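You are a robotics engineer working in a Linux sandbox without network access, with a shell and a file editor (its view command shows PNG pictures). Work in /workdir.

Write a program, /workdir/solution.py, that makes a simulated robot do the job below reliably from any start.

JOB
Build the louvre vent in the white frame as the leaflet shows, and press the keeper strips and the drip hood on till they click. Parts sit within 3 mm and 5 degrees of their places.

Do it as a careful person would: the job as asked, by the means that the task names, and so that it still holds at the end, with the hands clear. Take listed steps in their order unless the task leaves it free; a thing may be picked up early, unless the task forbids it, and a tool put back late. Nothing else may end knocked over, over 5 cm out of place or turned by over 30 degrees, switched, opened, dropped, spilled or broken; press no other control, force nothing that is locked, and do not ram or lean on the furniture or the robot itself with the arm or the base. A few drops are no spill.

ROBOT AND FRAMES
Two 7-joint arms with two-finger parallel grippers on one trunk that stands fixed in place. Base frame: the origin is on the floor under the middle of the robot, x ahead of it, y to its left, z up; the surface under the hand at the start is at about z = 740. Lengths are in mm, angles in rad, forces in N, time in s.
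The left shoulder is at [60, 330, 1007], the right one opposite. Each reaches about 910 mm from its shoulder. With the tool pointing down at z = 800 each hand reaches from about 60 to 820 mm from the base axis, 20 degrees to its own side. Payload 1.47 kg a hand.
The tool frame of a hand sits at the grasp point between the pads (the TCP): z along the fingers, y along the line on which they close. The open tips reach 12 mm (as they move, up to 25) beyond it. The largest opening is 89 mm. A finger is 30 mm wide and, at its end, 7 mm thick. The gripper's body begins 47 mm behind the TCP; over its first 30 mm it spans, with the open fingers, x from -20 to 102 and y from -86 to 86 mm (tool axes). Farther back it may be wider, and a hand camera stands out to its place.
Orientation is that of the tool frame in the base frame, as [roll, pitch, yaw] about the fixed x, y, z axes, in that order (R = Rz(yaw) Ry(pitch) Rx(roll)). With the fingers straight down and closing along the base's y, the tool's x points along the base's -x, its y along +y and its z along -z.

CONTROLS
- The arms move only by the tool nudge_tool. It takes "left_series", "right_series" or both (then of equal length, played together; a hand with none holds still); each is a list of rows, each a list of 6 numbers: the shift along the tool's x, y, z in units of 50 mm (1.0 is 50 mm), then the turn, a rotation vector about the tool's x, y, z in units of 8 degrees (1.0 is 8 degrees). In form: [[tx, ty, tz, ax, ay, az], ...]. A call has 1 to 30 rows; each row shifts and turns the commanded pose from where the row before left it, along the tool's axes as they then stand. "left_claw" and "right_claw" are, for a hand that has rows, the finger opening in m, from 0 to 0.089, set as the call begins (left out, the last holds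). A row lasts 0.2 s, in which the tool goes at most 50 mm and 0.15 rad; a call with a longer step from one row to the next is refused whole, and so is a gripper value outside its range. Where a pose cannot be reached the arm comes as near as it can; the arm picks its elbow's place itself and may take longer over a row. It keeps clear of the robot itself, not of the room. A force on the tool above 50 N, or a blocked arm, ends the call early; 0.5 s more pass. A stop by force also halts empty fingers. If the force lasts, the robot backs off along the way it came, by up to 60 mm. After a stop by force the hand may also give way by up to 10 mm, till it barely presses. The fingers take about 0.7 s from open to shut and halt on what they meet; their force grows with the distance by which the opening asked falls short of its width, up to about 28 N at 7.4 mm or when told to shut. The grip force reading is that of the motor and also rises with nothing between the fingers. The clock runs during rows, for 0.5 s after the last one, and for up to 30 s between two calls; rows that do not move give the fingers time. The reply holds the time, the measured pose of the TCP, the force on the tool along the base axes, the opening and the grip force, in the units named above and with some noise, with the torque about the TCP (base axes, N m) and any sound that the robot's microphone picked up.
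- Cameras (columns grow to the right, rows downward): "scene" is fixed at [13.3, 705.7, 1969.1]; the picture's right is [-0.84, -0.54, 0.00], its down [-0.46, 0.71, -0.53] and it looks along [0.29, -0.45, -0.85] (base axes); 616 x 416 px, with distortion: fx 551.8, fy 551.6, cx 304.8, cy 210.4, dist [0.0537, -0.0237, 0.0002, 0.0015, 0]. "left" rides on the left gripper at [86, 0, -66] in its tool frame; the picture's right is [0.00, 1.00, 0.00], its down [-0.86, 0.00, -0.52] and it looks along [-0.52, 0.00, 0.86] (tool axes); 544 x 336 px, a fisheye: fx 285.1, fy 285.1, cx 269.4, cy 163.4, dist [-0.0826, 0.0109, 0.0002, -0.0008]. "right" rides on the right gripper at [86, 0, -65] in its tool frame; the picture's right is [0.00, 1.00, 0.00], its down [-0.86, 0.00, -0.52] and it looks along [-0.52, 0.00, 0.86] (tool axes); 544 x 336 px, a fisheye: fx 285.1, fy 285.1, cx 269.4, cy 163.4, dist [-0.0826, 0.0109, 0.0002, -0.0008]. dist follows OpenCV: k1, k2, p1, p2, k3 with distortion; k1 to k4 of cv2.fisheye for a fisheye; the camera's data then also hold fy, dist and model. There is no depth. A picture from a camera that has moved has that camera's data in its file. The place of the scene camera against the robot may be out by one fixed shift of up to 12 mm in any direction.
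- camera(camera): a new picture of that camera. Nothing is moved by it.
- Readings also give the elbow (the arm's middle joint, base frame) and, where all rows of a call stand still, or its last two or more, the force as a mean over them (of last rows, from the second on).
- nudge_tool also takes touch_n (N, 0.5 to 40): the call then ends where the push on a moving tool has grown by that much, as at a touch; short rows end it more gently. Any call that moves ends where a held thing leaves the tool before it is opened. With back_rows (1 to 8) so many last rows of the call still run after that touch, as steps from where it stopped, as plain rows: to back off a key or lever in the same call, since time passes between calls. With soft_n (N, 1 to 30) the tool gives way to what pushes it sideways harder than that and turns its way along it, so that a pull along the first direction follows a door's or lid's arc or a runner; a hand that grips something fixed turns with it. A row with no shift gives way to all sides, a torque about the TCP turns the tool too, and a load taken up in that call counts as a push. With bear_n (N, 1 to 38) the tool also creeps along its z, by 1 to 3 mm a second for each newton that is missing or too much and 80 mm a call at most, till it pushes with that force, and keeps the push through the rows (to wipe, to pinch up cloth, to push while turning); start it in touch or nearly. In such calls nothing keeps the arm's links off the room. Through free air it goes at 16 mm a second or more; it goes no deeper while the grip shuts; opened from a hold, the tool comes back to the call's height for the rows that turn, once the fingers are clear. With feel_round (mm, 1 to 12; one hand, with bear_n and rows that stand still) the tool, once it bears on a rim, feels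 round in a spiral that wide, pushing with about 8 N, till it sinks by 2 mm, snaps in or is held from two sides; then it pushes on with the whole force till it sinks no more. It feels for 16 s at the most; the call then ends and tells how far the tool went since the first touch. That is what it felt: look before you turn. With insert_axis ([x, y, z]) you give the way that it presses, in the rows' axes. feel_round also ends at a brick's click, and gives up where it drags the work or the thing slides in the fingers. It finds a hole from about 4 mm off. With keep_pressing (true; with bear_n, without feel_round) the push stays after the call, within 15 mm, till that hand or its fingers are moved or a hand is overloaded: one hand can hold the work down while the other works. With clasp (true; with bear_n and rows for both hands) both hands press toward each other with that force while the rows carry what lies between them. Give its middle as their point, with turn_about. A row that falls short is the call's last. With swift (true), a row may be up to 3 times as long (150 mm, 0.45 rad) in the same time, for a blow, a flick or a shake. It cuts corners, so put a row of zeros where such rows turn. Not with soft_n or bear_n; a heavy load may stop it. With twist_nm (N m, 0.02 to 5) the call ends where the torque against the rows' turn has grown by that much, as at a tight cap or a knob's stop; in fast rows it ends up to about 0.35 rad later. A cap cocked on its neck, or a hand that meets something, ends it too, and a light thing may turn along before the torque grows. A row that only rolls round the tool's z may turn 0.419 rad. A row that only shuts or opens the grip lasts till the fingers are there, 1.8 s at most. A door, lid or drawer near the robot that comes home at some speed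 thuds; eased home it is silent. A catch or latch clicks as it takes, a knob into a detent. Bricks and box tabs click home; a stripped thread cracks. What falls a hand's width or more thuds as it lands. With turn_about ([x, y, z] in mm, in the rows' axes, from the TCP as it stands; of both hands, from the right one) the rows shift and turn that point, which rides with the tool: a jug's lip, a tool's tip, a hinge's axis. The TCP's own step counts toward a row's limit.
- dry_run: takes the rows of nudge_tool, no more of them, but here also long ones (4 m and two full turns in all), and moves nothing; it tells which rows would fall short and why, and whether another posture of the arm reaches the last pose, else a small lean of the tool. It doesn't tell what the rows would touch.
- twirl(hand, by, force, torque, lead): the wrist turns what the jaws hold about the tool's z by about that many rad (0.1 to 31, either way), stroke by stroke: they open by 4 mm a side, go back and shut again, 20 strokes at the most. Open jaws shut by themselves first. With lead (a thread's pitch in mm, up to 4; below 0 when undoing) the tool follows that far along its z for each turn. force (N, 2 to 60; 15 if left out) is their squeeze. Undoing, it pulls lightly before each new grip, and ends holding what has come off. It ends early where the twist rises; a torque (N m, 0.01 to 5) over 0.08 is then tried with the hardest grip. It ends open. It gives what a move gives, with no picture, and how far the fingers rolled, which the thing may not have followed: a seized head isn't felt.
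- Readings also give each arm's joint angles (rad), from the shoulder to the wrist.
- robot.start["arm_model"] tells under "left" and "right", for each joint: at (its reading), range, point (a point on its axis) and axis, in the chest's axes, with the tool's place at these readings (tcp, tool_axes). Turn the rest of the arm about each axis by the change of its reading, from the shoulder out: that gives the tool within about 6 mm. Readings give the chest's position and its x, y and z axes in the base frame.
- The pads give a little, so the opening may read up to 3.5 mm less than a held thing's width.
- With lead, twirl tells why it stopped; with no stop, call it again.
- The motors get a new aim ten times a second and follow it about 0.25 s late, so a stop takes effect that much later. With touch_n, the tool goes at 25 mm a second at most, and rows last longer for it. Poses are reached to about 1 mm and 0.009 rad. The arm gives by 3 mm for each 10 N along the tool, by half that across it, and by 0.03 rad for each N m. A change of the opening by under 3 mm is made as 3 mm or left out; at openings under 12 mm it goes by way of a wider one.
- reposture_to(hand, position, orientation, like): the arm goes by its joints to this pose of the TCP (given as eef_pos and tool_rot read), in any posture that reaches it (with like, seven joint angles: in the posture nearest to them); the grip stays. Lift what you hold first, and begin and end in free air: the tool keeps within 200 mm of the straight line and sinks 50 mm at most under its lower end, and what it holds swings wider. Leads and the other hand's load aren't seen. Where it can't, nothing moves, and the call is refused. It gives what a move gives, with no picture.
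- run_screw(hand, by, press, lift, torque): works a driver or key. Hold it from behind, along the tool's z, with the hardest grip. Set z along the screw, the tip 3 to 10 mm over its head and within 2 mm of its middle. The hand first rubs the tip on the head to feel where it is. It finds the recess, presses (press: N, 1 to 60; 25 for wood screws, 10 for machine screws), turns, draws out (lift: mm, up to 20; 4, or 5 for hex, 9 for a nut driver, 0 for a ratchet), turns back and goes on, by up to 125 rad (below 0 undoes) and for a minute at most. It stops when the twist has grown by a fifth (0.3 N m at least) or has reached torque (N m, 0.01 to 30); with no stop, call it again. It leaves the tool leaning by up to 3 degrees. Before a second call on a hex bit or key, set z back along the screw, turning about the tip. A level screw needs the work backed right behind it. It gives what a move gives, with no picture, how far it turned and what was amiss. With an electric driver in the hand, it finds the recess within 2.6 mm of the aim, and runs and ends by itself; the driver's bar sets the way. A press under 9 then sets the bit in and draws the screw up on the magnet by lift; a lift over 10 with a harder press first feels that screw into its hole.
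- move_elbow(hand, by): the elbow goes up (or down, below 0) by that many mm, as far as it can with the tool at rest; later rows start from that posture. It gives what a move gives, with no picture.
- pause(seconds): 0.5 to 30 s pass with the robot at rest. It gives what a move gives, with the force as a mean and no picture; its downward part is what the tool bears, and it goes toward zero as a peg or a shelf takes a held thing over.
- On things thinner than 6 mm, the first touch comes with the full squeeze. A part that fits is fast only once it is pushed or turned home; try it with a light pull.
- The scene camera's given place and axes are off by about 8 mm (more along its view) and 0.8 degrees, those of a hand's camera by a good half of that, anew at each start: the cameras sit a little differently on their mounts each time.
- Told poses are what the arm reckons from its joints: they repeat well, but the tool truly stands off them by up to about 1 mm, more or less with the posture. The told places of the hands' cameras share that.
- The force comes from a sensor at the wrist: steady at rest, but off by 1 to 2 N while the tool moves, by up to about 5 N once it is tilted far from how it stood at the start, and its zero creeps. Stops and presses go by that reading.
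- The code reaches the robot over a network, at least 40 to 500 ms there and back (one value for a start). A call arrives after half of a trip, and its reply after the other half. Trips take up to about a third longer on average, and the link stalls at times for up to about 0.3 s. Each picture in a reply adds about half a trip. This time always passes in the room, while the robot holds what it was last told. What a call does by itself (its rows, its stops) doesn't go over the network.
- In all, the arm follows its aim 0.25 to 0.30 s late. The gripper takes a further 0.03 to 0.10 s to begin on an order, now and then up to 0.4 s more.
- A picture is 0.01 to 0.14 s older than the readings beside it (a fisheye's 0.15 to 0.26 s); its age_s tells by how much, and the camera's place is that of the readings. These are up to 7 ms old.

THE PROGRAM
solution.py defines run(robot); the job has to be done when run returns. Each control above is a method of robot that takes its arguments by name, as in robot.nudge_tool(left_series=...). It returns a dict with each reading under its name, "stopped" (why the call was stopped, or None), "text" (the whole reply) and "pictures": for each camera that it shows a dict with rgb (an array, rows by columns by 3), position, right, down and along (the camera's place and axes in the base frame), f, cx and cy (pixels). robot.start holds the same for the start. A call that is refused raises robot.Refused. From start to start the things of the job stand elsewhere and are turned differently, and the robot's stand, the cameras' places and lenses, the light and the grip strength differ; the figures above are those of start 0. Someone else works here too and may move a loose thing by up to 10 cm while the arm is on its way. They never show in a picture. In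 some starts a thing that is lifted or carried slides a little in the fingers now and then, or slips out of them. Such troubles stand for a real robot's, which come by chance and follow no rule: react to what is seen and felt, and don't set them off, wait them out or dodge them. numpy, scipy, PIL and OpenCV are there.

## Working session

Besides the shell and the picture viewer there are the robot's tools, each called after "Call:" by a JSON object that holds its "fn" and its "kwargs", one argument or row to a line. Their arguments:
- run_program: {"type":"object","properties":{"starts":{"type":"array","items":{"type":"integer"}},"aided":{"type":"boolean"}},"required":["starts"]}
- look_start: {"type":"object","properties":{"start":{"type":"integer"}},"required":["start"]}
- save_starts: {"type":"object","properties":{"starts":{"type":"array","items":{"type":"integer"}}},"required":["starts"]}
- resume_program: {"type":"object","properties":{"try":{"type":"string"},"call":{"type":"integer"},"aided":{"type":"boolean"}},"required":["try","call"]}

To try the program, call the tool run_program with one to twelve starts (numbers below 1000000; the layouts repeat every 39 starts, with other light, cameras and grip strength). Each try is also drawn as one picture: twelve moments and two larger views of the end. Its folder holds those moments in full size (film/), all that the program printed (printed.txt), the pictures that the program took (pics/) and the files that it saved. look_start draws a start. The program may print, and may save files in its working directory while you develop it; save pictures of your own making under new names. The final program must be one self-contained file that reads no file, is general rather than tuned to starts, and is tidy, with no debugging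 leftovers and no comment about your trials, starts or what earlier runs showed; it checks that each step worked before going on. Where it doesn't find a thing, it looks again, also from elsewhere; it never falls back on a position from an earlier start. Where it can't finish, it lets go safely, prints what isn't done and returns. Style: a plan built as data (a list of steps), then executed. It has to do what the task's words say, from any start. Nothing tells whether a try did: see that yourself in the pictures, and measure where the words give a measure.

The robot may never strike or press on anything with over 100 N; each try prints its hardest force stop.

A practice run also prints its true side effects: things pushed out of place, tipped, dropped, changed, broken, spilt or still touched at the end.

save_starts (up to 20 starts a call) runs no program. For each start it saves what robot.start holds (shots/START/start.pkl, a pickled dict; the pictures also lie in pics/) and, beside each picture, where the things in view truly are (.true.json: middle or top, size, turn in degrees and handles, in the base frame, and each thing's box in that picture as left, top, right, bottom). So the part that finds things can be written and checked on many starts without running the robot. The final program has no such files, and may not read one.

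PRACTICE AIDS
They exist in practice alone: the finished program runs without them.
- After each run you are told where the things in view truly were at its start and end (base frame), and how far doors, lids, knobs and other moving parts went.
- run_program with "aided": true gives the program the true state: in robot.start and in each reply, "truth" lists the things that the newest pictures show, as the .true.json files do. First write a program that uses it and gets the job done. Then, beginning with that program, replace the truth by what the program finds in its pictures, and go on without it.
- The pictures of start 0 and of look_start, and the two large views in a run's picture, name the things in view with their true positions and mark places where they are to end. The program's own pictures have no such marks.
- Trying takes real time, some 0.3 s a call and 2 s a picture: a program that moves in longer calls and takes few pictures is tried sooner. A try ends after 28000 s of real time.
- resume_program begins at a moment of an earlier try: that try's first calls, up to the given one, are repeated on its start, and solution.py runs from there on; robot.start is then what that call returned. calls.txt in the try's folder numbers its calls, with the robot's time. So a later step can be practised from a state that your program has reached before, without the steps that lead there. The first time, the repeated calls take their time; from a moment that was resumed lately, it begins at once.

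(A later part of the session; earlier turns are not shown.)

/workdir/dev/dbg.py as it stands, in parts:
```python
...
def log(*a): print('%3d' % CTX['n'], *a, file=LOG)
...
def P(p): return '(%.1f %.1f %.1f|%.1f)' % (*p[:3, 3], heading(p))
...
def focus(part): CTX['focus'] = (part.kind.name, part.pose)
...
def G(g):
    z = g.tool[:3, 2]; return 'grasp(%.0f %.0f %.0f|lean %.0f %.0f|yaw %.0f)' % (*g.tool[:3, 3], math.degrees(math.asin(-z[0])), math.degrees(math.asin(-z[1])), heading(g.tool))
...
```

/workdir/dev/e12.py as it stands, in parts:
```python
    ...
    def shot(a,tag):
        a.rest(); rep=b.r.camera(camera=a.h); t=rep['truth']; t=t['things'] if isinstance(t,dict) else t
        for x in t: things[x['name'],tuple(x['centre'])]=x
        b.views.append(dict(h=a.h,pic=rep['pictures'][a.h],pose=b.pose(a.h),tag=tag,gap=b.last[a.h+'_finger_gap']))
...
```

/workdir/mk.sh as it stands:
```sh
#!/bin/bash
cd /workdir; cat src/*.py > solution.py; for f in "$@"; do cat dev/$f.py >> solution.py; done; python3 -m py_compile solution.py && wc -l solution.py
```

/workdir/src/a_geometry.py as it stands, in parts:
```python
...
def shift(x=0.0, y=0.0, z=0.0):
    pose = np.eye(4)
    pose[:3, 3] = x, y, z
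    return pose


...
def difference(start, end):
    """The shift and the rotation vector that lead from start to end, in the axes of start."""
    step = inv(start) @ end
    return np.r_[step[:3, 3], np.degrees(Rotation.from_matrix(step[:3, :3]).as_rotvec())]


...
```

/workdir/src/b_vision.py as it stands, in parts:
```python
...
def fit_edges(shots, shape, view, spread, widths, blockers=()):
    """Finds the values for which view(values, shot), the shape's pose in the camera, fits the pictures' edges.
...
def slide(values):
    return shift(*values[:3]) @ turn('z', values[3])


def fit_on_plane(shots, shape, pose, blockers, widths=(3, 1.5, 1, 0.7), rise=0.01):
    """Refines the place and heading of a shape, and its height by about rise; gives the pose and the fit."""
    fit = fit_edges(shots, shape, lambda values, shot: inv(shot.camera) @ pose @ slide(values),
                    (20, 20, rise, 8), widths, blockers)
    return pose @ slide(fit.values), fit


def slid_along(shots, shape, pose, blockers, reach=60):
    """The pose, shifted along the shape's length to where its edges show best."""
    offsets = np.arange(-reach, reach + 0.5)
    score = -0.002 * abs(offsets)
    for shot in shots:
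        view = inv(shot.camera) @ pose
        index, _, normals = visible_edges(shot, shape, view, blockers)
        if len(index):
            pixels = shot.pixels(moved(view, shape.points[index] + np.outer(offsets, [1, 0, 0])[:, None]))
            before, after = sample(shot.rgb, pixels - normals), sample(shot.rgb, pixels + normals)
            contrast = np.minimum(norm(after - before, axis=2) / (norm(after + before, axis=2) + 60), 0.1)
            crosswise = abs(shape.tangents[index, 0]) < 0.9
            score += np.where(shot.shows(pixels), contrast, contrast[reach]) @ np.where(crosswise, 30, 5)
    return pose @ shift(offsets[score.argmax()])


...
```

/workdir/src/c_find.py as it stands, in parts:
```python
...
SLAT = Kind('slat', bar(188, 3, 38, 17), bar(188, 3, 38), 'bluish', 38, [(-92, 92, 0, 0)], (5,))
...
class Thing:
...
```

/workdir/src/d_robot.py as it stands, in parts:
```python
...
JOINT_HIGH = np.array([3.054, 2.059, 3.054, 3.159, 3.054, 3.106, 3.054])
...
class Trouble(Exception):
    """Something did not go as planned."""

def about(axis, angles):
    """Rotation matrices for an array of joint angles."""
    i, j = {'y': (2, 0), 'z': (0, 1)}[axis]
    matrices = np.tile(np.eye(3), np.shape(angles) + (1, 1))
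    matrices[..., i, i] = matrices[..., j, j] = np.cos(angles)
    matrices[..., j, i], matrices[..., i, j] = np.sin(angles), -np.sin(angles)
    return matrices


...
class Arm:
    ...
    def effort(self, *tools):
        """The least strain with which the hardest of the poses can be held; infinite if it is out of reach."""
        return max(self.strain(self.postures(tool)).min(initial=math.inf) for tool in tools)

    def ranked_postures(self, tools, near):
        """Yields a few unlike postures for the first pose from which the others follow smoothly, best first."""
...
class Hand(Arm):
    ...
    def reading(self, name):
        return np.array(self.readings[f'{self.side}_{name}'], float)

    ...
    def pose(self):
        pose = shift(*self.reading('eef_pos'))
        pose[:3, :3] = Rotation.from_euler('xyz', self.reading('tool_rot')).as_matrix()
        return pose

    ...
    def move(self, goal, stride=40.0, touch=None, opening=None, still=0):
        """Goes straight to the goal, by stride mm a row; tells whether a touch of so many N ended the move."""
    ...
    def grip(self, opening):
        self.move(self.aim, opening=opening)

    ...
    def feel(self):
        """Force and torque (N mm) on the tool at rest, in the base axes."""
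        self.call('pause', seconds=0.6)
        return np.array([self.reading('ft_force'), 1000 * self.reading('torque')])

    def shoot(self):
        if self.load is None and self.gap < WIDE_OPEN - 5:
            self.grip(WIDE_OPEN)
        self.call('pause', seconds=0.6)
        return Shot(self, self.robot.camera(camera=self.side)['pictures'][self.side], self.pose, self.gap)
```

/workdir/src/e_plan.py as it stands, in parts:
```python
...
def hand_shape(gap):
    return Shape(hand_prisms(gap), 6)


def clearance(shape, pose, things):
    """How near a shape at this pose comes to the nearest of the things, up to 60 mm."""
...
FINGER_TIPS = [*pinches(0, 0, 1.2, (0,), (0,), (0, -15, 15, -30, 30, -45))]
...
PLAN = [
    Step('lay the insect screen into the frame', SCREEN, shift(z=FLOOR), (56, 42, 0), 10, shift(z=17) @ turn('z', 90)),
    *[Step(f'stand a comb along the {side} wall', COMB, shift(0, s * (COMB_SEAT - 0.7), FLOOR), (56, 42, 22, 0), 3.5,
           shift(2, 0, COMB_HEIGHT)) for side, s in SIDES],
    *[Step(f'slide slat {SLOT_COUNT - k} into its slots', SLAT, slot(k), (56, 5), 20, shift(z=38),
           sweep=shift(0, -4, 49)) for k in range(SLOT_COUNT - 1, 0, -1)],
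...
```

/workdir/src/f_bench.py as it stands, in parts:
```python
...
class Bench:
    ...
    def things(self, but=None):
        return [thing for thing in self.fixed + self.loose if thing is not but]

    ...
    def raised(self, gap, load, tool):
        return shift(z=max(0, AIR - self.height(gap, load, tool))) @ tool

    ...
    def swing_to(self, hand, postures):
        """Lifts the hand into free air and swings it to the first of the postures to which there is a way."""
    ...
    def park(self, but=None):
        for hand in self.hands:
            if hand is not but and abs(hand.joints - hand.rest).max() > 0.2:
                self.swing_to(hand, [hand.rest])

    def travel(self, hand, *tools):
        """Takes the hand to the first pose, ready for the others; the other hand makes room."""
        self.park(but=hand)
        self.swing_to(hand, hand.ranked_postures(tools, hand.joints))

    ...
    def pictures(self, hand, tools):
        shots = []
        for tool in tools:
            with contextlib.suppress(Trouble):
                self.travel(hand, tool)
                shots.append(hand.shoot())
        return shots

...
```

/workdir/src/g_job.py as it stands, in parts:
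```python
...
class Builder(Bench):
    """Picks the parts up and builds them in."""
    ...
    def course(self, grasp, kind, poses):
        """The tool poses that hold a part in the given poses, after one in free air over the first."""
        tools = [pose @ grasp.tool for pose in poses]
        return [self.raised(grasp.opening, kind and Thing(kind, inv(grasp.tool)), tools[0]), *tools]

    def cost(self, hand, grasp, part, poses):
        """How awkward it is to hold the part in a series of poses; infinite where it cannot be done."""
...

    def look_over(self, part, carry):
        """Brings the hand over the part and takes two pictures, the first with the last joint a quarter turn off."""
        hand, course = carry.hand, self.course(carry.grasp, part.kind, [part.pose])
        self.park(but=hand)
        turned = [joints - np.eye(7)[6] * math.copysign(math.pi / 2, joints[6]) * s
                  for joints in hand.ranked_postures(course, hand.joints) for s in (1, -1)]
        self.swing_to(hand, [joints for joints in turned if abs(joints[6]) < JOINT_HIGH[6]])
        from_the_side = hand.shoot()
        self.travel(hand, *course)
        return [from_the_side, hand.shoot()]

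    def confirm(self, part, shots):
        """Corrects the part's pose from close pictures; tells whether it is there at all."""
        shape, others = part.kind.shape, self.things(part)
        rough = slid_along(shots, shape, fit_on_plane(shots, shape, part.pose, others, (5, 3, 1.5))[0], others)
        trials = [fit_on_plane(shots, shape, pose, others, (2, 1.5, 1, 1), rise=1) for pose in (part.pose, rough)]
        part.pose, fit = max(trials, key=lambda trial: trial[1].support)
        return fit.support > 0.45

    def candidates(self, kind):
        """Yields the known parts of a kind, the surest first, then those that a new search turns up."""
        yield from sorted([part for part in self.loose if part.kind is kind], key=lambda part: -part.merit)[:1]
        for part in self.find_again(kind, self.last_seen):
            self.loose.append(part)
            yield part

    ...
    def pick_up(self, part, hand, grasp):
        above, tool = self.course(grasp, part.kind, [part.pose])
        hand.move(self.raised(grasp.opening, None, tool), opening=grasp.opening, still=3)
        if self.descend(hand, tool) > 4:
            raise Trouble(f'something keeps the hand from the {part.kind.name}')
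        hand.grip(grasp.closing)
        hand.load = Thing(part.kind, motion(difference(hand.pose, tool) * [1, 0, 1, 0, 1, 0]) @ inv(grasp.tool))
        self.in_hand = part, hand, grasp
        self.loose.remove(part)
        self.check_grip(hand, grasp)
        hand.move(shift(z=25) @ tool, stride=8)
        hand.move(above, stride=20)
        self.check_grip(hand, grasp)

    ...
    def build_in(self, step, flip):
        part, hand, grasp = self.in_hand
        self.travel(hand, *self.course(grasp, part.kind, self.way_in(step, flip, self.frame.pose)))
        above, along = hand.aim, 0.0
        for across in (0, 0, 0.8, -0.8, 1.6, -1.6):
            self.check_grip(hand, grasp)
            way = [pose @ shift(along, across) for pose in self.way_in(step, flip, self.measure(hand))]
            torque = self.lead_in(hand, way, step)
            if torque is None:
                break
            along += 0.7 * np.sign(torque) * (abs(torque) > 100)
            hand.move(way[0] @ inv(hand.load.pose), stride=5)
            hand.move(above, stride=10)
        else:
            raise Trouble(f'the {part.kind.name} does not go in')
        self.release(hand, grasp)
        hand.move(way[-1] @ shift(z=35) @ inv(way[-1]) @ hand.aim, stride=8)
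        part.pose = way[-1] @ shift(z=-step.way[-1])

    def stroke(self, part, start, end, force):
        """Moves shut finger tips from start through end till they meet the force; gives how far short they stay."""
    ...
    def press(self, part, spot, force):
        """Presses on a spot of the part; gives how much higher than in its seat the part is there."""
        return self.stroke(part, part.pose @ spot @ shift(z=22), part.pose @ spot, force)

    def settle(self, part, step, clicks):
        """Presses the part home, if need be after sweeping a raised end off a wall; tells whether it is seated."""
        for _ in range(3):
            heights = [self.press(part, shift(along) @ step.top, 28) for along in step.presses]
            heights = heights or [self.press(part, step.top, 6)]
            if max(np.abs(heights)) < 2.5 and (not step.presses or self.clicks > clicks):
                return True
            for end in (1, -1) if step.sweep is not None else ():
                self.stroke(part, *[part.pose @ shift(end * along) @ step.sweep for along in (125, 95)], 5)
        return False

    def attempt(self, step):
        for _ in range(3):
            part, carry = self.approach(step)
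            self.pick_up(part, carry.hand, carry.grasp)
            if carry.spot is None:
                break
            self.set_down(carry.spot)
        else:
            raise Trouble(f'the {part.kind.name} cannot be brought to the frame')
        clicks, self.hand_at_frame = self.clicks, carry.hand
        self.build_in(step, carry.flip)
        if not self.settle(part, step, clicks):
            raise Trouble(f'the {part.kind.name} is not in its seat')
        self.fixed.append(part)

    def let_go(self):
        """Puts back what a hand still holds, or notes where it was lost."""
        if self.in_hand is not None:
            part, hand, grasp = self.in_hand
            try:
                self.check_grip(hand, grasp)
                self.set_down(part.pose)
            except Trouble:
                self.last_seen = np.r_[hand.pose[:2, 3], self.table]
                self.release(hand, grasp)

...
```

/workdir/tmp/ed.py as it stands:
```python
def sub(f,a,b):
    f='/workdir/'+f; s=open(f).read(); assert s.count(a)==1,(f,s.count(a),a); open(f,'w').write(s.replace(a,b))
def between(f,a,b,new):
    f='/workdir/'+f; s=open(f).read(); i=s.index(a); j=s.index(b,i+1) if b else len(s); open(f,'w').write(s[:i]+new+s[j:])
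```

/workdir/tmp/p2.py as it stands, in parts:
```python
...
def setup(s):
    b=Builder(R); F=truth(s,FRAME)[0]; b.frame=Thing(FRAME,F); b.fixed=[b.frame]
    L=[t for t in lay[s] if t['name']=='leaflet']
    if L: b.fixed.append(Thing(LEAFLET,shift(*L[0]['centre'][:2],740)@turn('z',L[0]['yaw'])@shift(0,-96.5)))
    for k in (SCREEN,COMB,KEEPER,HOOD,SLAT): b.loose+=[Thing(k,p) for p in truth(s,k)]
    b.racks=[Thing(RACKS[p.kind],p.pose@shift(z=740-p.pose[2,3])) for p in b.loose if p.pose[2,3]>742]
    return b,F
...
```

```bash
cd /workdir && sed -n '10,110p' runs/026_start1/log.txt | grep -v "other posture" | cut -c1-150
```

```text
 85 search slat 26 3.8s 0.76(460.8 404.4 744.6|90.1) 0.74(550.8 404.3 744.6|90.0) 0.73(580.8 404.6 744.6|90.0) 0.72(490.7 404.5 744.6|90.0) 0.70(611.1
 85 == lay the insect screen into the frame t 133.7
 85  plan (520.1 -265.6 739.6|156.6) right grasp(0 0 31|lean 0 0|yaw 90)  0.1s
 92  confirm True [ 0.33 -0.05 -0.21  0.1 ] sup 0.76 0.76 935
 97  picked gap 4.0 grip 25.8
100  measure frame [-0.13  0.01 -0.08  0.01] sup 0.74 gap 4.0
105    at [ 0.23 -0.05 42.27] F [-0.  -0.1 -0.3] M [-10. -10.  10.]
107    at [ 0.23 -0.15 -0.03] F [0.2 0.1 0.2] M [-40.  20.  20.]
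107  lead_in -> None [ 0.23 -0.15 -0.03] F [ 0.1 -0.4  0.4]
115   stroke 6 N short 0.5 [ 0. -0. 17.]
115 == stand a comb along the left wall t 207.7
115  plan (531.7 -26.5 743.6|0.2) left grasp(0 0 54|lean 0 -0|yaw -0)  0.5s
123  confirm True [-0.3   0.65  0.1  -0.17] sup 0.75 0.75 433
128  picked gap 12.0 grip 28.0
131  measure load [ 1.13  0.37  1.63  0.12  0.15 -0.03] sup [0.75 0.83 0.64] frame [0.31 0.36 0.29 0.05] sup 0.95 gap 12.0
136    at [ 0.68 -0.17 42.97] F [ 1.   0.3 -0.3] M [-30. -40. -10.]
138    at [ 0.68  0.03 22.37] F [ 0.5 -0.  -0.3] M [ 10. -30.  10.]
140    at [0.48 0.23 1.37] F [1.3 2.  1.7] M [  90.   -0. -100.]
140  lead_in -> None [0.48 0.23 1.37] F [1.9 1.7 1.4]
148   stroke 6 N short 0.2 [ 2.   0.  46.9]
148 == stand a comb along the right wall t 262.2
148  plan (531.7 -78.4 743.6|0.3) right grasp(0 0 54|lean 0 -0|yaw -0)  0.4s
157  confirm True [-0.49  0.05  0.3  -0.25] sup 0.76 0.76 437
162  picked gap 12.0 grip 28.0
165  measure load [ 0.22 -0.2   0.49 -0.04  0.18 -0.16] sup [0.76 0.76 0.52] frame [-0.04 -0.09  0.08 -0.01] sup 0.88 gap 12.0
170    at [ 0.79  0.28 42.35] F [-0.5  0.2  0. ] M [-40. -70.   0.]
172    at [ 0.95  0.54 23.25] F [-1.  -2.1  0.6] M [-120.  -60.  -70.]
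177    at [ 1.1  -0.63  0.95] F [-1.2 -3.7  1.8] M [-140.   60.    0.]
177  lead_in -> None [ 1.1  -0.63  0.95] F [-0.7 -4.1  1.9]
185   stroke 6 N short 0.5 [ 2.  -0.  46.9]
185 == slide slat 1 into its slots t 324.5
185  plan (460.8 404.4 744.6|90.1) left grasp(0 0 43|lean 0 -0|yaw -0)  0.6s
194  confirm True [ 1.47  0.3  -0.39  0.56] sup 0.74 0.75 204
199  picked gap 2.9 grip 24.9
203  measure frame [ 0.03 -0.42  0.4   0.05] sup 0.93 gap 2.9
208    at [-0.25  0.59  0.8 ] F [ 0.1  -0.51 -0.38] M [60. 11. 16.]
208  lead_in -> None [-0.25  0.59  0.8 ] F [ 1.4 -1.8 -0.4]
216   stroke 6 N short 0.1 [ 0.  0. 38.]
216 == slide slat 2 into its slots t 378.4
216  plan (550.8 404.3 744.6|90.0) left grasp(0 0 43|lean 0 -0|yaw -0)  0.5s
224  confirm True [ 1.36  0.05 -0.52  0.56] sup 0.62 0.68 203
229  picked gap 2.9 grip 24.8
233  measure frame [-0.21  0.    0.74  0.01] sup 0.96 gap 2.9
239    at [ 0.76  0.06 11.95] F [-0.2   0.15  0.38] M [ 60.  35. -37.]
239  lead_in -> None [ 0.76  0.06 11.95] F [ 1.5 -1.5  0.6]
247   stroke 6 N short 10.1 [ 0.  0. 38.]
253   stroke 5 N short -7.4 [95. -4. 49.]
259   stroke 5 N short -3.8 [-95.  -4.  49.]
264   stroke 6 N short -0.6 [ 0.  0. 38.]
264 == slide slat 3 into its slots t 462.2
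264  plan (580.8 404.6 744.6|90.0) left grasp(0 0 43|lean -0 -0|yaw 180)  0.7s
272  confirm True [ 0.51  0.49 -1.39  0.12] sup 0.71 0.68 204
277  picked gap 2.9 grip 24.9
280  measure frame [ 0.12  0.06  0.73 -0.03] sup 0.97 gap 2.9
285    at [ 0.5  -0.34  0.83] F [0.2  0.25 0.17] M [-10.  11.  20.]
285  lead_in -> None [ 0.5  -0.34  0.83] F [ 1.3 -1.6  0.2]
293   stroke 6 N short -0.4 [-0. -0. 38.]
293 == slide slat 4 into its slots t 511.0
293  plan (490.7 404.5 744.6|90.0) left grasp(0 0 43|lean -0 -0|yaw 180)  0.6s
301  confirm True [-0.12  0.08 -0.27 -0.27] sup 0.65 0.65 206
306  picked gap 2.9 grip 24.9
309  measure frame [-0.05 -0.15  0.66  0.07] sup 0.96 gap 2.9
315    at [-0.79 -0.68 10.78] F [0.1  0.08 0.06] M [-30.  30.   9.]
315  lead_in -> None [-0.79 -0.68 10.78] F [ 1.1 -1.8  0.4]
323   stroke 6 N short 10.3 [ 0.  0. 38.]
328   stroke 5 N short -6.3 [95. -4. 49.]
333   stroke 5 N short -8.0 [-95.  -4.  49.]
338   stroke 6 N short -0.5 [ 0.  0. 38.]
338 == slide slat 5 into its slots t 588.2
338  plan (611.1 404.6 744.6|90.2) left grasp(0 0 43|lean 0 -0|yaw -0)  0.6s
346  confirm True [-0.28 -0.05 -0.6  -0.54] sup 0.79 0.81 206
351  picked gap 2.9 grip 24.6
355  measure frame [0.32 0.21 0.56 0.08] sup 0.92 gap 2.9
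361    at [-0.25  0.31 10.55] F [0.5  0.5  1.24] M [ 70. 126. -64.]
361  lead_in -> None [-0.25  0.31 10.55] F [ 1.2 -2.1  1.9]
369   stroke 6 N short 10.6 [ 0.  0. 38.]
369    TROUBLE in stroke the finger tips cannot get at the slat
369 == slide slat 5 into its slots t 638.9
369  plan (430.5 405.1 744.6|90.0) left grasp(0 0 43|lean 0 -0|yaw -0)  0.7s
377  confirm True [ 0.71 -0.15 -0.56  0.53] sup 0.69 0.74 207
382  picked gap 2.9 grip 25.2
386  measure frame [ 0.28 -0.18  0.68  0.01] sup 0.92 gap 2.9
392    at [-0.05  0.93 36.98] F [ 0.2  -1.13 -0.92] M [-70. -44. 129.]
392  lead_in -> -44.15772632202108 [-0.05  0.93 36.98] F [ 1.6 -1.8  2.2]
396  measure frame [-0.01 -0.16  0.65  0.02] sup 0.93 gap 2.9
402    at [-0.01  0.96 36.84] F [-0.1   2.94  0.02] M [150.  14.   3.]
402  lead_in -> 13.829477473830767 [-0.01  0.96 36.84] F [ 3.7 -1.5  2.4]
406  measure frame [-0.04 -0.12  0.51 -0.02] sup 0.95 gap 2.9
412    at [ 0.24  0.45 36.71] F [0.2  0.26 0.55] M [-20.   2. -50.]
412  lead_in -> 1.628486323407154 [ 0.24  0.45 36.71] F [ 1.3 -1.9  1.5]
416  measure frame [-0.03 -0.23  0.44  0.02] sup 0.93 gap 2.9
422    at [ 0.1   1.86 37.15] F [-0.6   0.83 -1.43] M [  20. -115.  288.]
422  lead_in -> -115.45641374221228 [ 0.1   1.86 37.15] F [ 4.2 -2.   3.1]
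426  measure frame [ 0.19 -0.17  0.6   0.02] sup 0.95 gap 2.9
432    at [-0.17  0.28 36.22] F [-0.4   0.34  1.35] M [ -20. -109.  -34.]
432  lead_in -> -108.95529987669916 [-0.17  0.28 36.22] F [ 0.5 -1.3  1.9]
436  measure frame [0.07 0.04 0.61 0.07] sup 0.94 gap 2.9
```

```bash
cd /workdir && export OMP_NUM_THREADS=1 OPENBLAS_NUM_THREADS=1 && cat > tmp/p4.py <<'E'
exec(open('/workdir/tmp/p2.py').read().split("if __name__")[0])
S=[s for s in rec(26,('look_over',)) if s.focus.kind is SLAT]
s=[s for s in S if s.n>369][0]
b,F=setup(1); b.fixed=s.fixed; b.loose=s.loose; F=b.fixed[0].pose; st=PLAN[7]; part=Thing(SLAT,F@shift(0,4,.56)@st.seat)
for e in (1,-1):
    j=[part.pose@shift(e*a)@st.sweep for a in (125,95)]
    for h in b.hands:
        for t in FINGER_TIPS[:2]:
            above,*_,tool=b.course(t,SLAT,j)
            print(e,h.side,'%.1f'%h.effort(above,tool),[round(float(clearance(hand_shape(0),tool,[x])),1) for x in b.fixed],[round(float(clearance(hand_shape(0),tool,[x])),1) for x in b.loose])
for a,c in zip(S[::2],S[1::2]):
    others=[t for t in a.fixed+a.loose if norm(t.pose-a.focus.pose)>1e-6]; P=a.focus.pose; o=''
    for shots in ([a],[c],[a,c]):
      for sy in (8,0.005):
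        f=fit_edges(shots,SLAT.shape,lambda v,sh:inv(sh.camera)@P@slide(v),(20,20,1,sy),(2,1.5,1,1),others)
        o+=' | %5.2f %5.2f %5.2f %.2f'%((P@slide(f.values))[1,3]-404.6,f.values[1],f.values[3],f.support)
    print(a.n,o)
E
python3 tmp/p4.py
```

```text
1 right 0.8 [17.6, 60.0, 33.9, 2.8, 60.0, 60.0, 57.2, 41.9, 26.3] [60.0, 60.0, 60.0, 55.4, 56.7]
1 right 0.4 [17.6, 60.0, 33.9, 2.8, 60.0, 60.0, 57.2, 41.9, 26.3] [60.0, 60.0, 60.0, 42.4, 56.7]
1 left 0.6 [17.6, 60.0, 33.9, 2.8, 60.0, 60.0, 57.2, 41.9, 26.3] [60.0, 60.0, 60.0, 55.4, 56.7]
1 left 0.6 [17.6, 60.0, 33.9, 2.8, 60.0, 60.0, 57.2, 41.9, 26.3] [60.0, 60.0, 60.0, 42.4, 56.7]
-1 right 0.6 [17.6, 60.0, 33.9, 60.0, 3.1, 60.0, 57.2, 41.9, 26.4] [60.0, 60.0, 60.0, 60.0, 60.0]
-1 right 0.4 [17.6, 60.0, 33.9, 60.0, 3.1, 60.0, 57.2, 41.9, 26.4] [60.0, 60.0, 60.0, 60.0, 60.0]
-1 left 0.6 [17.6, 60.0, 33.9, 60.0, 3.1, 60.0, 57.2, 41.9, 26.4] [60.0, 60.0, 60.0, 60.0, 60.0]
-1 left 0.7 [17.6, 60.0, 33.9, 60.0, 3.1, 60.0, 57.2, 41.9, 26.4] [60.0, 60.0, 60.0, 60.0, 60.0]
191  |  1.54 -0.09  0.59 0.69 |  0.51 -0.14 -0.00 0.71 |  0.99  0.33  0.55 0.77 |  1.45 -0.23  0.00 0.86 |  1.25  0.31  0.56 0.74 |  0.52 -0.22 -0.00 0.79
221  |  0.21 -0.52 -0.15 0.65 |  0.48 -0.51 -0.00 0.64 | -0.24  0.09  0.61 0.71 | -0.23 -0.56 -0.00 0.71 |  1.22 -0.13  0.48 0.62 |  0.48 -0.57 -0.00 0.68
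269  |  0.36 -0.25  0.01 0.66 |  0.36 -0.25  0.00 0.67 | -0.98 -0.05 -0.40 0.66 | -1.15  0.46  0.00 0.70 |  0.51  0.49  0.12 0.71 |  0.60  0.42  0.00 0.69
298  |  0.70 -0.28  0.16 0.63 |  0.44 -0.29  0.00 0.61 | -0.71  0.11 -0.27 0.71 | -0.06 -0.03 -0.00 0.66 | -0.23  0.08 -0.27 0.65 |  0.38 -0.12 -0.00 0.63
343  |  0.55 -0.09 -0.01 0.99 |  0.56 -0.08  0.00 0.98 |  0.02  0.84  0.01 0.63 |  0.01  0.85  0.00 0.63 |  0.04  0.79  0.01 0.79 |  0.04  0.79  0.00 0.79
374  |  1.93 -0.48  0.94 0.81 |  0.31 -0.34  0.00 0.61 | -3.11 -0.12  0.47 0.70 |  0.19  0.44 -0.00 0.64 |  1.21 -0.13  0.50 0.69 |  0.29 -0.59 -0.00 0.58
455  |  1.81 -0.25  0.58 0.82 |  0.78 -0.31  0.00 0.75 | -0.35  0.28 -0.34 0.69 |  1.02 -0.74  0.00 0.78 |  1.28 -0.77  0.42 0.79 |  0.77 -0.35  0.00 0.66
534  |  1.52  1.20 -0.57 0.76 |  2.28  1.08 -0.00 0.68 | -0.05  0.23 -0.05 0.69 |  0.47  0.18 -0.00 0.69 |  2.91  0.29 -0.13 0.66 |  3.28  0.20 -0.00 0.66
```

```bash
cd /workdir && cat > tmp/e.py <<'E'
exec(open('/workdir/tmp/ed.py').read())
between('src/b_vision.py','def fit_on_plane(','def slid_along','''def fit_on_plane(shots, shape, pose, blockers, widths=(3, 1.5, 1, 0.7), spread=(20, 20, 0.01, 8)):
    """Refines the place and heading of a shape; gives the pose, at the height it had, and the fit."""
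    fit = fit_edges(shots, shape, lambda values, shot: inv(shot.camera) @ pose @ slide(values),
                    spread, widths, blockers)
    return pose @ slide(fit.values * [1, 1, 0, 1]), fit


''')
between('src/g_job.py','    def look_over(','    def candidates(','''    def look_over(self, part, carry):
        """Brings the hand over the part, the last joint a quarter turn off, and takes a picture from the side."""
        hand, course = carry.hand, self.course(carry.grasp, part.kind, [part.pose])
        self.park(but=hand)
        turned = [joints - np.eye(7)[6] * math.copysign(math.pi / 2, joints[6]) * s
                  for joints in hand.ranked_postures(course, hand.joints) for s in (1, -1)]
        self.swing_to(hand, [joints for joints in turned if abs(joints[6]) < JOINT_HIGH[6]])
        return [hand.shoot()]

    def confirm(self, part, shots):
        """Corrects the part's pose from close by; tells whether it is there at all.

        Unless the part has been moved, its heading is better known from the many earlier pictures.
        """
        shape, others = part.kind.shape, self.things(part)
        rough = slid_along(shots, shape, fit_on_plane(shots, shape, part.pose, others, (5, 3, 1.5))[0], others)
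        new_pose, new_fit = fit_on_plane(shots, shape, rough, others, (2, 1, 0.7))
        part.pose, fit = fit_on_plane(shots, shape, part.pose, others, (2, 1.5, 1, 1), (3, 3, 1, 0.005))
        if new_fit.support > fit.support and norm(difference(part.pose, new_pose)) > 3:
            part.pose, fit = new_pose, new_fit
        return fit.support > 0.45

''')
sub('src/g_job.py','''        hand.move(self.raised(grasp.opening, None''','''        self.travel(hand, above, tool)
        hand.move(self.raised(grasp.opening, None''')
sub('src/g_job.py','''part.pose = way[-1] @ shift(z=-step.way[-1])''','''part.pose = way[-1] @ shift(z=-step.way[-1]) @ inv(flip)''')
between('src/g_job.py','    def settle(','    def attempt','''    def settle(self, part, step, clicks):
        """Presses the part home, if need be after sweeping a raised end off a wall; tells whether it is seated."""
        for _ in range(3):
            heights = [self.press(part, shift(along) @ step.top, 28) for along in step.presses]
            heights = heights or [self.press(part, step.top, 6)]
            if max(heights) < -2.5:
                self.last_seen = part.pose[:3, 3]
                raise Trouble(f'the {part.kind.name} has been lost')
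            if max(np.abs(heights)) < 2.5 and (not step.presses or self.clicks > clicks):
                return True
            for end in (1, -1) if step.sweep is not None else ():
                self.stroke(part, *[part.pose @ shift(end * along) @ step.sweep for along in (125, 95)], 5)
        part.pose, part.merit = part.pose @ shift(z=np.mean(heights)), 2.0
        return False

''')
sub('src/g_job.py','''        if not self.settle(part, step, clicks):
            raise Trouble(f'the {part.kind.name} is not in its seat')
''','''        if not self.settle(part, step, clicks):
            self.loose.append(part)
            raise (Jam if part.kind is SLAT else Trouble)(f'the {part.kind.name} is not in its seat')
''')
sub('src/g_job.py','''            except Trouble:
                self.let_go()
                if not attempts_left:''','''            except Trouble as trouble:
                self.let_go()
                if isinstance(trouble, Jam) or not attempts_left:''')
sub('src/d_robot.py','''def about(''','''class Jam(Trouble):
    """A part is stuck where it cannot be taken out again."""


def about(''')
E
python3 tmp/e.py; ./mk.sh dbg err
```

```text
1361 solution.py
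```

Call:
{"fn": "run_program", "kwargs": {
  "starts": [1]
}}

```text
start 1: the program ran to its end; ended at 1343 s after 717 calls; force stops 0; side effects: none; picture: runs/027_start1/film.png
truly, at the start (base frame, mm): insect screen middle [520.0, -265.0, 748.0], turned 67.0 degrees; black slat comb middle [531.0, -26.0, 767.0], turned -90.0 degrees; black slat comb middle [531.0, -78.0, 767.0], turned -90.0 degrees; louvre slat middle [431.0, 405.0, 764.0], turned -90.0 degrees; louvre slat middle [461.0, 405.0, 764.0], turned -90.0 degrees; louvre slat middle [491.0, 405.0, 764.0], turned -90.0 degrees; louvre slat middle [521.0, 405.0, 764.0], turned -90.0 degrees; louvre slat middle [551.0, 405.0, 764.0], turned -90.0 degrees; louvre slat middle [581.0, 405.0, 764.0], turned -90.0 degrees; louvre slat middle [611.0, 405.0, 764.0], turned -90.0 degrees; white keeper strip middle [660.0, 409.0, 746.0], turned 6.0 degrees; white keeper strip middle [767.0, 430.0, 746.0], turned -23.0 degrees; drip hood middle [746.0, -222.0, 747.0], turned 14.0 degrees; label middle [579.0, 665.0, 815.0], turned -90.0 degrees
truly, at the end (base frame, mm): insect screen middle [566.0, 136.0, 761.0], turned 90.0 degrees; black slat comb middle [567.0, 223.0, 776.0], turned -90.0 degrees; black slat comb middle [567.0, 46.0, 776.0], turned -90.0 degrees; louvre slat middle [516.0, 134.0, 779.0], turned 90.0 degrees; louvre slat middle [651.0, 134.0, 779.0], turned -90.0 degrees; louvre slat middle [597.0, 134.0, 779.0], turned -90.0 degrees; louvre slat middle [570.0, 135.0, 779.0], turned 90.0 degrees; louvre slat middle [624.0, 134.0, 779.0], turned 90.0 degrees; louvre slat middle [543.0, 134.0, 779.0], turned -90.0 degrees; louvre slat middle [489.0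, 135.0, 779.0], turned 90.0 degrees; white keeper strip middle [567.0, 46.0, 803.0], turned -90.0 degrees; white keeper strip middle [567.0, 223.0, 803.0], turned 90.0 degrees; drip hood middle [682.0, 135.0, 796.0], turned -90.0 degrees; label middle [579.0, 665.0, 815.0], turned -90.0 degrees
truly, parts that move: mailer right inner wall turns from 90 (shut) to 0 (open) degrees: 0 at the start, 0 to 0 on the way, 0 at the end
The louvre vent is built.
```

```bash
cd /workdir && cp -r src src_ok1 && sed -n '12,200p' runs/027_start1/log.txt | grep -v "other posture\| plan \|picked\|lead_in -> None" | cut -c1-130
```

```text
 88  confirm True [0.66 0.55 0.   0.  ] sup 0.80 0.80 442
 97  measure frame [-0.34 -0.02  0.05  0.01] sup 0.72 gap 4.0
102    at [-0.51 -0.43 42.15] F [-0.2  0.1  0.4] M [-10. -40. -10.]
104    at [ 0.09 -0.2  -0.15] F [-0.5  0.   0.8] M [ 40. -60. -10.]
112   stroke 6 N short -0.2 [ 0.  0. 17.]
112 == stand a comb along the left wall t 205.2
117  confirm True [ 0.04  0.38  0.   -0.  ] sup 0.72 0.71 321
126  measure load [1.09 0.3  1.17 0.1  0.   0.01] sup [0.89 0.89 0.64] frame [0.39 0.12 0.6  0.05] sup 0.96 gap 12.0
131    at [ 0.8  -0.16 42.66] F [ 2.  -0.   0.5] M [ 10.  -0. -10.]
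133    at [ 0.45 -0.37 22.76] F [ 3.1  -0.11  0.8 ] M [-10. -20.  10.]
136    at [0.56 0.39 0.96] F [2.8 1.3 1.2] M [ 70. -20. -60.]
144   stroke 6 N short -0.5 [ 2.   0.  46.9]
144 == stand a comb along the right wall t 259.3
150  confirm True [-0.1   0.25  0.   -0.  ] sup 0.75 0.67 321
159  measure load [ 0.05 -0.46  0.69 -0.03  0.13 -0.29] sup [0.74 0.58 0.43] frame [ 0.13  0.07  0.19 -0.05] sup 0.88 gap 12.0
164    at [-0.15 -0.05 41.89] F [ 0.1  0.4 -0. ] M [-60.  -0.  20.]
166    at [ 0.04 -0.37 22.5 ] F [ 0.1 -2.4  0.8] M [-160.  -40. -150.]
171    at [ 0.25 -0.83  0.7 ] F [-0.2 -4.2  1.4] M [-80.  -0.  10.]
179   stroke 6 N short 0.1 [ 2.   0.  46.9]
179 == slide slat 1 into its slots t 321.0
185  confirm True [ 0.24 -0.4   0.   -0.  ] sup 0.71 0.79 106
195  measure frame [-0.03 -0.11  0.45  0.03] sup 0.97 gap 2.9
200    at [-0.11 -0.14  0.41] F [-0.1   0.5  -0.02] M [-40.  -3.  22.]
208   stroke 6 N short -0.5 [ 0.  0. 38.]
208 == slide slat 2 into its slots t 375.1
214  confirm True [ 0.43 -0.36  0.   -0.  ] sup 0.72 0.69 106
224  measure frame [-0.51  0.01  0.71  0.04] sup 0.97 gap 2.9
230    at [-0.52  0.65 15.52] F [0.1  0.52 1.1 ] M [  30.  106. -111.]
238   stroke 6 N short 9.2 [-0. -0. 38.]
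243   stroke 5 N short -5.9 [95. -4. 49.]
248   stroke 5 N short -5.9 [-95.  -4.  49.]
253   stroke 6 N short -1.3 [-0. -0. 38.]
253 == slide slat 3 into its slots t 457.7
258  confirm True [-0.01 -0.42  0.    0.  ] sup 0.67 0.64 106
267  measure frame [-0.35 -0.09  0.71  0.01] sup 0.93 gap 2.9
272    at [-0.74 -0.03  1.2 ] F [-0.   -0.48  0.16] M [60.  8.  6.]
280   stroke 6 N short -1.2 [ 0. -0. 38.]
280 == slide slat 4 into its slots t 504.0
285  confirm True [-0.08 -0.39  0.    0.  ] sup 0.67 0.62 106
295  measure frame [-0.49 -0.14  0.55  0.01] sup 0.97 gap 2.9
306    at [1.   0.78 3.83] F [-0.1  -0.77  1.52] M [  -0. -181.  -32.]
314   stroke 6 N short 9.5 [ 0.  0. 38.]
319   stroke 5 N short -6.1 [95. -4. 49.]
324   stroke 5 N short -5.7 [-95.  -4.  49.]
329   stroke 6 N short -0.7 [ 0.  0. 38.]
329 == slide slat 5 into its slots t 589.3
334  confirm True [ 0.45 -0.45  0.    0.  ] sup 0.60 0.58 106
343  measure frame [-0.19  0.14  0.17 -0.01] sup 0.92 gap 2.9
349    at [-0.24 -0.17 11.87] F [ 0.2  -0.16 -0.11] M [ 0. 28. -5.]
357   stroke 6 N short 10.2 [-0.  0. 38.]
362   stroke 5 N short -5.8 [95. -4. 49.]
367   stroke 5 N short -6.2 [-95.  -4.  49.]
372   stroke 6 N short -0.5 [-0.  0. 38.]
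372 == slide slat 6 into its slots t 671.4
377  confirm True [-0.02 -0.72  0.    0.  ] sup 0.88 0.65 106
386  measure frame [ 0.05 -0.02 -0.51 -0.04] sup 0.92 gap 2.9
391    at [ 0.48 -0.08  1.08] F [-0.1   0.5   0.02] M [ -0. -44.   7.]
399   stroke 6 N short 0.2 [-0.  0. 38.]
399 == start the last slat in its slots by the near wall and let it slide home t 719.4
404  confirm True [ 0.38 -0.49  0.    0.  ] sup 0.95 0.94 106
413  measure frame [-0.31  0.08  0.04  0.06] sup 0.92 gap 2.9
418    at [ 0.26 -0.17  0.56] F [0.1  0.28 0.05] M [-40.   6.   8.]
426   stroke 6 N short 7.1 [ 0.    0.96 39.72]
431   stroke 5 N short -6.7 [95.    2.05 48.43]
436   stroke 5 N short -6.3 [-95.     2.05  48.43]
441   stroke 6 N short -1.2 [ 0.    0.96 39.72]
441 == press a keeper strip onto the left comb t 802.2
446  confirm True [ 0.58 -0.53  0.    0.  ] sup 0.91 0.90 173
455  measure frame [-0.06  0.18  0.22 -0.04] sup 0.95 gap 18.9
461    at [-0.05  0.5   1.59] F [ 0.1 -0.   0.7] M [ -0. -20.  -0.]
462     heard: snap F [-0.4  0.1  1.2]
470   stroke 28 N short 0.0 [ 0.   0.  12.4]
475   stroke 28 N short -0.4 [70.   0.  12.4]
480   stroke 28 N short -0.5 [-70.    0.   12.4]
480 == press a keeper strip onto the right comb t 872.4
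485  confirm True [ 0.05 -0.62  0.    0.  ] sup 0.98 0.98 173
494  measure frame [-0.32  0.69  0.39  0.03] sup 0.82 gap 18.9
500    at [1.12 0.03 1.21] F [0.1 0.1 3.1] M [-30. -10.  -0.]
501     heard: snap F [-5.7  2.8 21.3]
509   stroke 28 N short -0.4 [-0.   0.  12.4]
514   stroke 28 N short -0.3 [70.  -0.  12.4]
519   stroke 28 N short -0.3 [-70.   -0.   12.4]
519 == press the drip hood onto the far wall t 942.3
525  confirm True [-0.01 -0.56  0.    0.  ] sup 0.92 0.92 166
533     route 4 detour 3 [ 0.86  1.05 -0.25  0.84 -0.1   0.95  2.39]
535  measure load [-0.66  0.08 -1.01 -0.22  0.26  0.1 ] sup [0.9  0.9  0.91] frame [-0.57 -0.   -0.01 -0.05] sup 0.95 gap 14.0
541    at [-0.27  0.21  1.41] F [-0.2  0.6  3.1] M [20. 70. 60.]
549   stroke 28 N short 1.1 [ 0.  -7.5 14.7]
554   stroke 28 N short 0.6 [45.  -7.5 14.7]
560   stroke 28 N short 1.5 [-45.   -7.5  14.7]
566   stroke 28 N short 1.2 [ 0.  -7.5 14.7]
571   stroke 28 N short 0.7 [45.  -7.5 14.7]
577   stroke 28 N short 1.3 [-45.   -7.5  14.7]
583   stroke 28 N short 1.1 [ 0.  -7.5 14.7]
588   stroke 28 N short 0.6 [45.  -7.5 14.7]
594   stroke 28 N short 1.6 [-45.   -7.5  14.7]
594    TROUBLE in attempt the drip hood is not in its seat
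594 == press the drip hood onto the far wall t 1116.1
599  confirm True [-0.28  0.37  0.    0.  ] sup 0.99 0.93 120
608  measure load [ 0.09 -0.52  0.69 -1.    0.76  0.54] sup [0.87 0.86 0.87] frame [-0.03 -0.16 -0.06 -0.08] sup 0.94 gap 16.0
613    at [-0.06 -0.32  1.42] F [0.1 0.  2.6] M [ 10. -10.  90.]
621   stroke 28 N short 1.6 [ 0.  -7.5 14.7]
626   stroke 28 N short 1.4 [45.  -7.5 14.7]
631   stroke 28 N short 1.5 [-45.   -7.5  14.7]
636   stroke 28 N short 1.6 [ 0.  -7.5 14.7]
641   stroke 28 N short 1.5 [45.  -7.5 14.7]
646   stroke 28 N short 1.4 [-45.   -7.5  14.7]
651   stroke 28 N short 1.6 [ 0.  -7.5 14.7]
656   stroke 28 N short 1.8 [45.  -7.5 14.7]
661   stroke 28 N short 1.4 [-45.   -7.5  14.7]
661    TROUBLE in attempt the drip hood is not in its seat
661 == press the drip hood onto the far wall t 1244.2
666  confirm True [-0.59 -0.29  0.   -0.  ] sup 0.79 0.79 120
675  measure load [-0.38  0.2  -0.98 -0.8   1.05  0.66] sup [0.88 0.88 0.9 ] frame [-0.04 -0.33 -0.19 -0.01] sup 0.97 gap 14.4
682    at [-0.07  0.33  1.73] F [-2.1 -1.9  2. ] M [-40. -50.  20.]
690   stroke 28 N short 1.7 [ 0.  -7.5 14.7]
695   stroke 28 N short 1.6 [45.  -7.5 14.7]
700   stroke 28 N short 1.7 [-45.   -7.5  14.7]
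704     heard: snap F [ 0.9 -0.9  2.1]
705   stroke 28 N short 0.4 [ 0.  -7.5 14.7]
710   stroke 28 N short 0.5 [45.  -7.5 14.7]
715   stroke 28 N short 0.6 [-45.   -7.5  14.7]
717 end: cpu 43 wall 493
```

View /workdir/runs/027_start1/film.png

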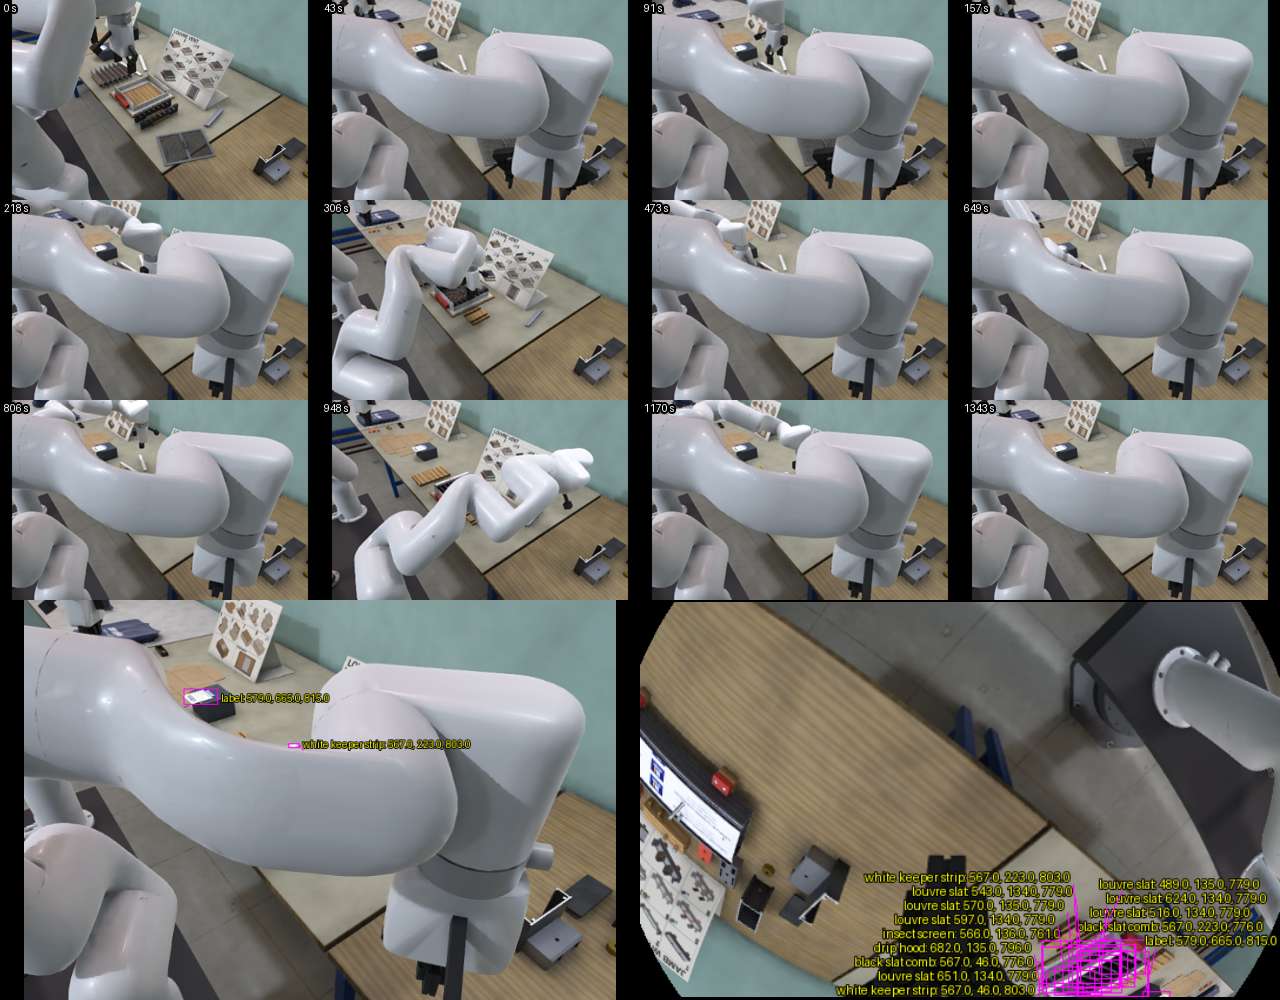

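```bash
cd /workdir && cat > dev/only.py <<'E'
_carry_out = Builder.carry_out
ONLY = (12,)
Builder.carry_out = lambda b, step: _carry_out(b, step) if any(step is PLAN[i] for i in ONLY) else None
E
cat > dev/hood.py <<'E'
def settle(self, part, step, clicks):
    hand = self.hand_at_frame; end = part.pose @ step.top; start = end @ shift(z=22)
    costs = {tips: tips.cost + self.cost(hand, tips, part, [start, end]) for tips in FINGER_TIPS}; tips = min(costs, key=costs.get)
    hand.grip(0); self.travel(hand, *self.course(tips, None, [start, end])); hand.move(start @ tips.tool, stride=12)
    f0 = hand.feel()[0]; log(G(tips))
    for k in range(-3, 22):
        hand.move(shift(z=-k) @ end @ tips.tool, stride=4, still=2)
        f = hand.reading('ft_force') - f0; log(k, 'F', f, 'at', (hand.pose - end @ tips.tool)[:3, 3])
        if f[2] > 42 or self.clicks > clicks: break
    hand.move(start @ tips.tool, stride=12)
    self.press(part, step.top, 6)
    return True
Builder.settle = settle
E
./mk.sh dbg only hood
```

```text
1369 solution.py
```

Call:
{"fn": "run_program", "kwargs": {
  "starts": [2]
}}

```text
start 2: the program ran to its end; ended at 254 s after 134 calls; force stops 0; side effects: none; picture: runs/028_start2/film.png
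truly, at the start (base frame, mm): insect screen middle [458.0, -440.0, 748.0], turned -162.0 degrees; black slat comb middle [481.0, -226.0, 767.0], turned -90.0 degrees; black slat comb middle [360.0, -28.0, 763.0], turned -2.0 degrees; louvre slat middle [381.0, 205.0, 764.0], turned -90.0 degrees; louvre slat middle [411.0, 205.0, 764.0], turned -90.0 degrees; louvre slat middle [441.0, 205.0, 764.0], turned -90.0 degrees; louvre slat middle [471.0, 205.0, 764.0], turned -90.0 degrees; louvre slat middle [501.0, 205.0, 764.0], turned -90.0 degrees; louvre slat middle [531.0, 205.0, 764.0], turned -90.0 degrees; louvre slat middle [561.0, 205.0, 764.0], turned -90.0 degrees; white keeper strip middle [602.0, 220.0, 746.0], turned -2.0 degrees; white keeper strip middle [666.0, 262.0, 746.0], turned -10.0 degrees; drip hood middle [747.0, -405.0, 747.0], turned -26.0 degrees; label middle [529.0, 465.0, 815.0], turned -90.0 degrees; mailer right inner wall middle [471.0, 597.0, 741.0], turned to 0.0 degrees (shut 90.0, open 0.0); mailer right front ear middle [387.0, 670.0, 741.0], turned to -0.0 degrees (shut 90.0, open 0.0)
truly, at the end (base frame, mm): insect screen middle [458.0, -440.0, 748.0], turned -162.0 degrees; black slat comb middle [481.0, -226.0, 767.0], turned -90.0 degrees; black slat comb middle [360.0, -28.0, 763.0], turned -2.0 degrees; louvre slat middle [381.0, 205.0, 764.0], turned -90.0 degrees; louvre slat middle [411.0, 205.0, 764.0], turned -90.0 degrees; louvre slat middle [441.0, 205.0, 764.0], turned -90.0 degrees; louvre slat middle [471.0, 205.0, 764.0], turned -90.0 degrees; louvre slat middle [501.0, 205.0, 764.0], turned -90.0 degrees; louvre slat middle [531.0, 205.0, 764.0], turned -90.0 degrees; louvre slat middle [561.0, 205.0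, 764.0], turned -90.0 degrees; white keeper strip middle [602.0, 220.0, 746.0], turned -2.0 degrees; white keeper strip middle [666.0, 262.0, 746.0], turned -10.0 degrees; drip hood middle [726.0, -69.0, 747.0], turned -88.0 degrees; label middle [529.0, 465.0, 815.0], turned -90.0 degrees; mailer right front ear middle [387.0, 670.0, 741.0], turned to -0.0 degrees (shut 90.0, open 0.0); mailer right inner wall middle [471.0, 597.0, 741.0], turned to 0.0 degrees (shut 90.0, open 0.0)
truly, parts that move: mailer right inner wall turns from 90 (shut) to 0 (open) degrees: 0 at the start, 0 to 0 on the way, 0 at the end; mailer right front ear turns from 90 (shut) to 0 (open) degrees: -0 at the start, -0 to -0 on the way, -0 at the end
Stopped: the drip hood cannot be reached. Not done: press the drip hood onto the far wall
```

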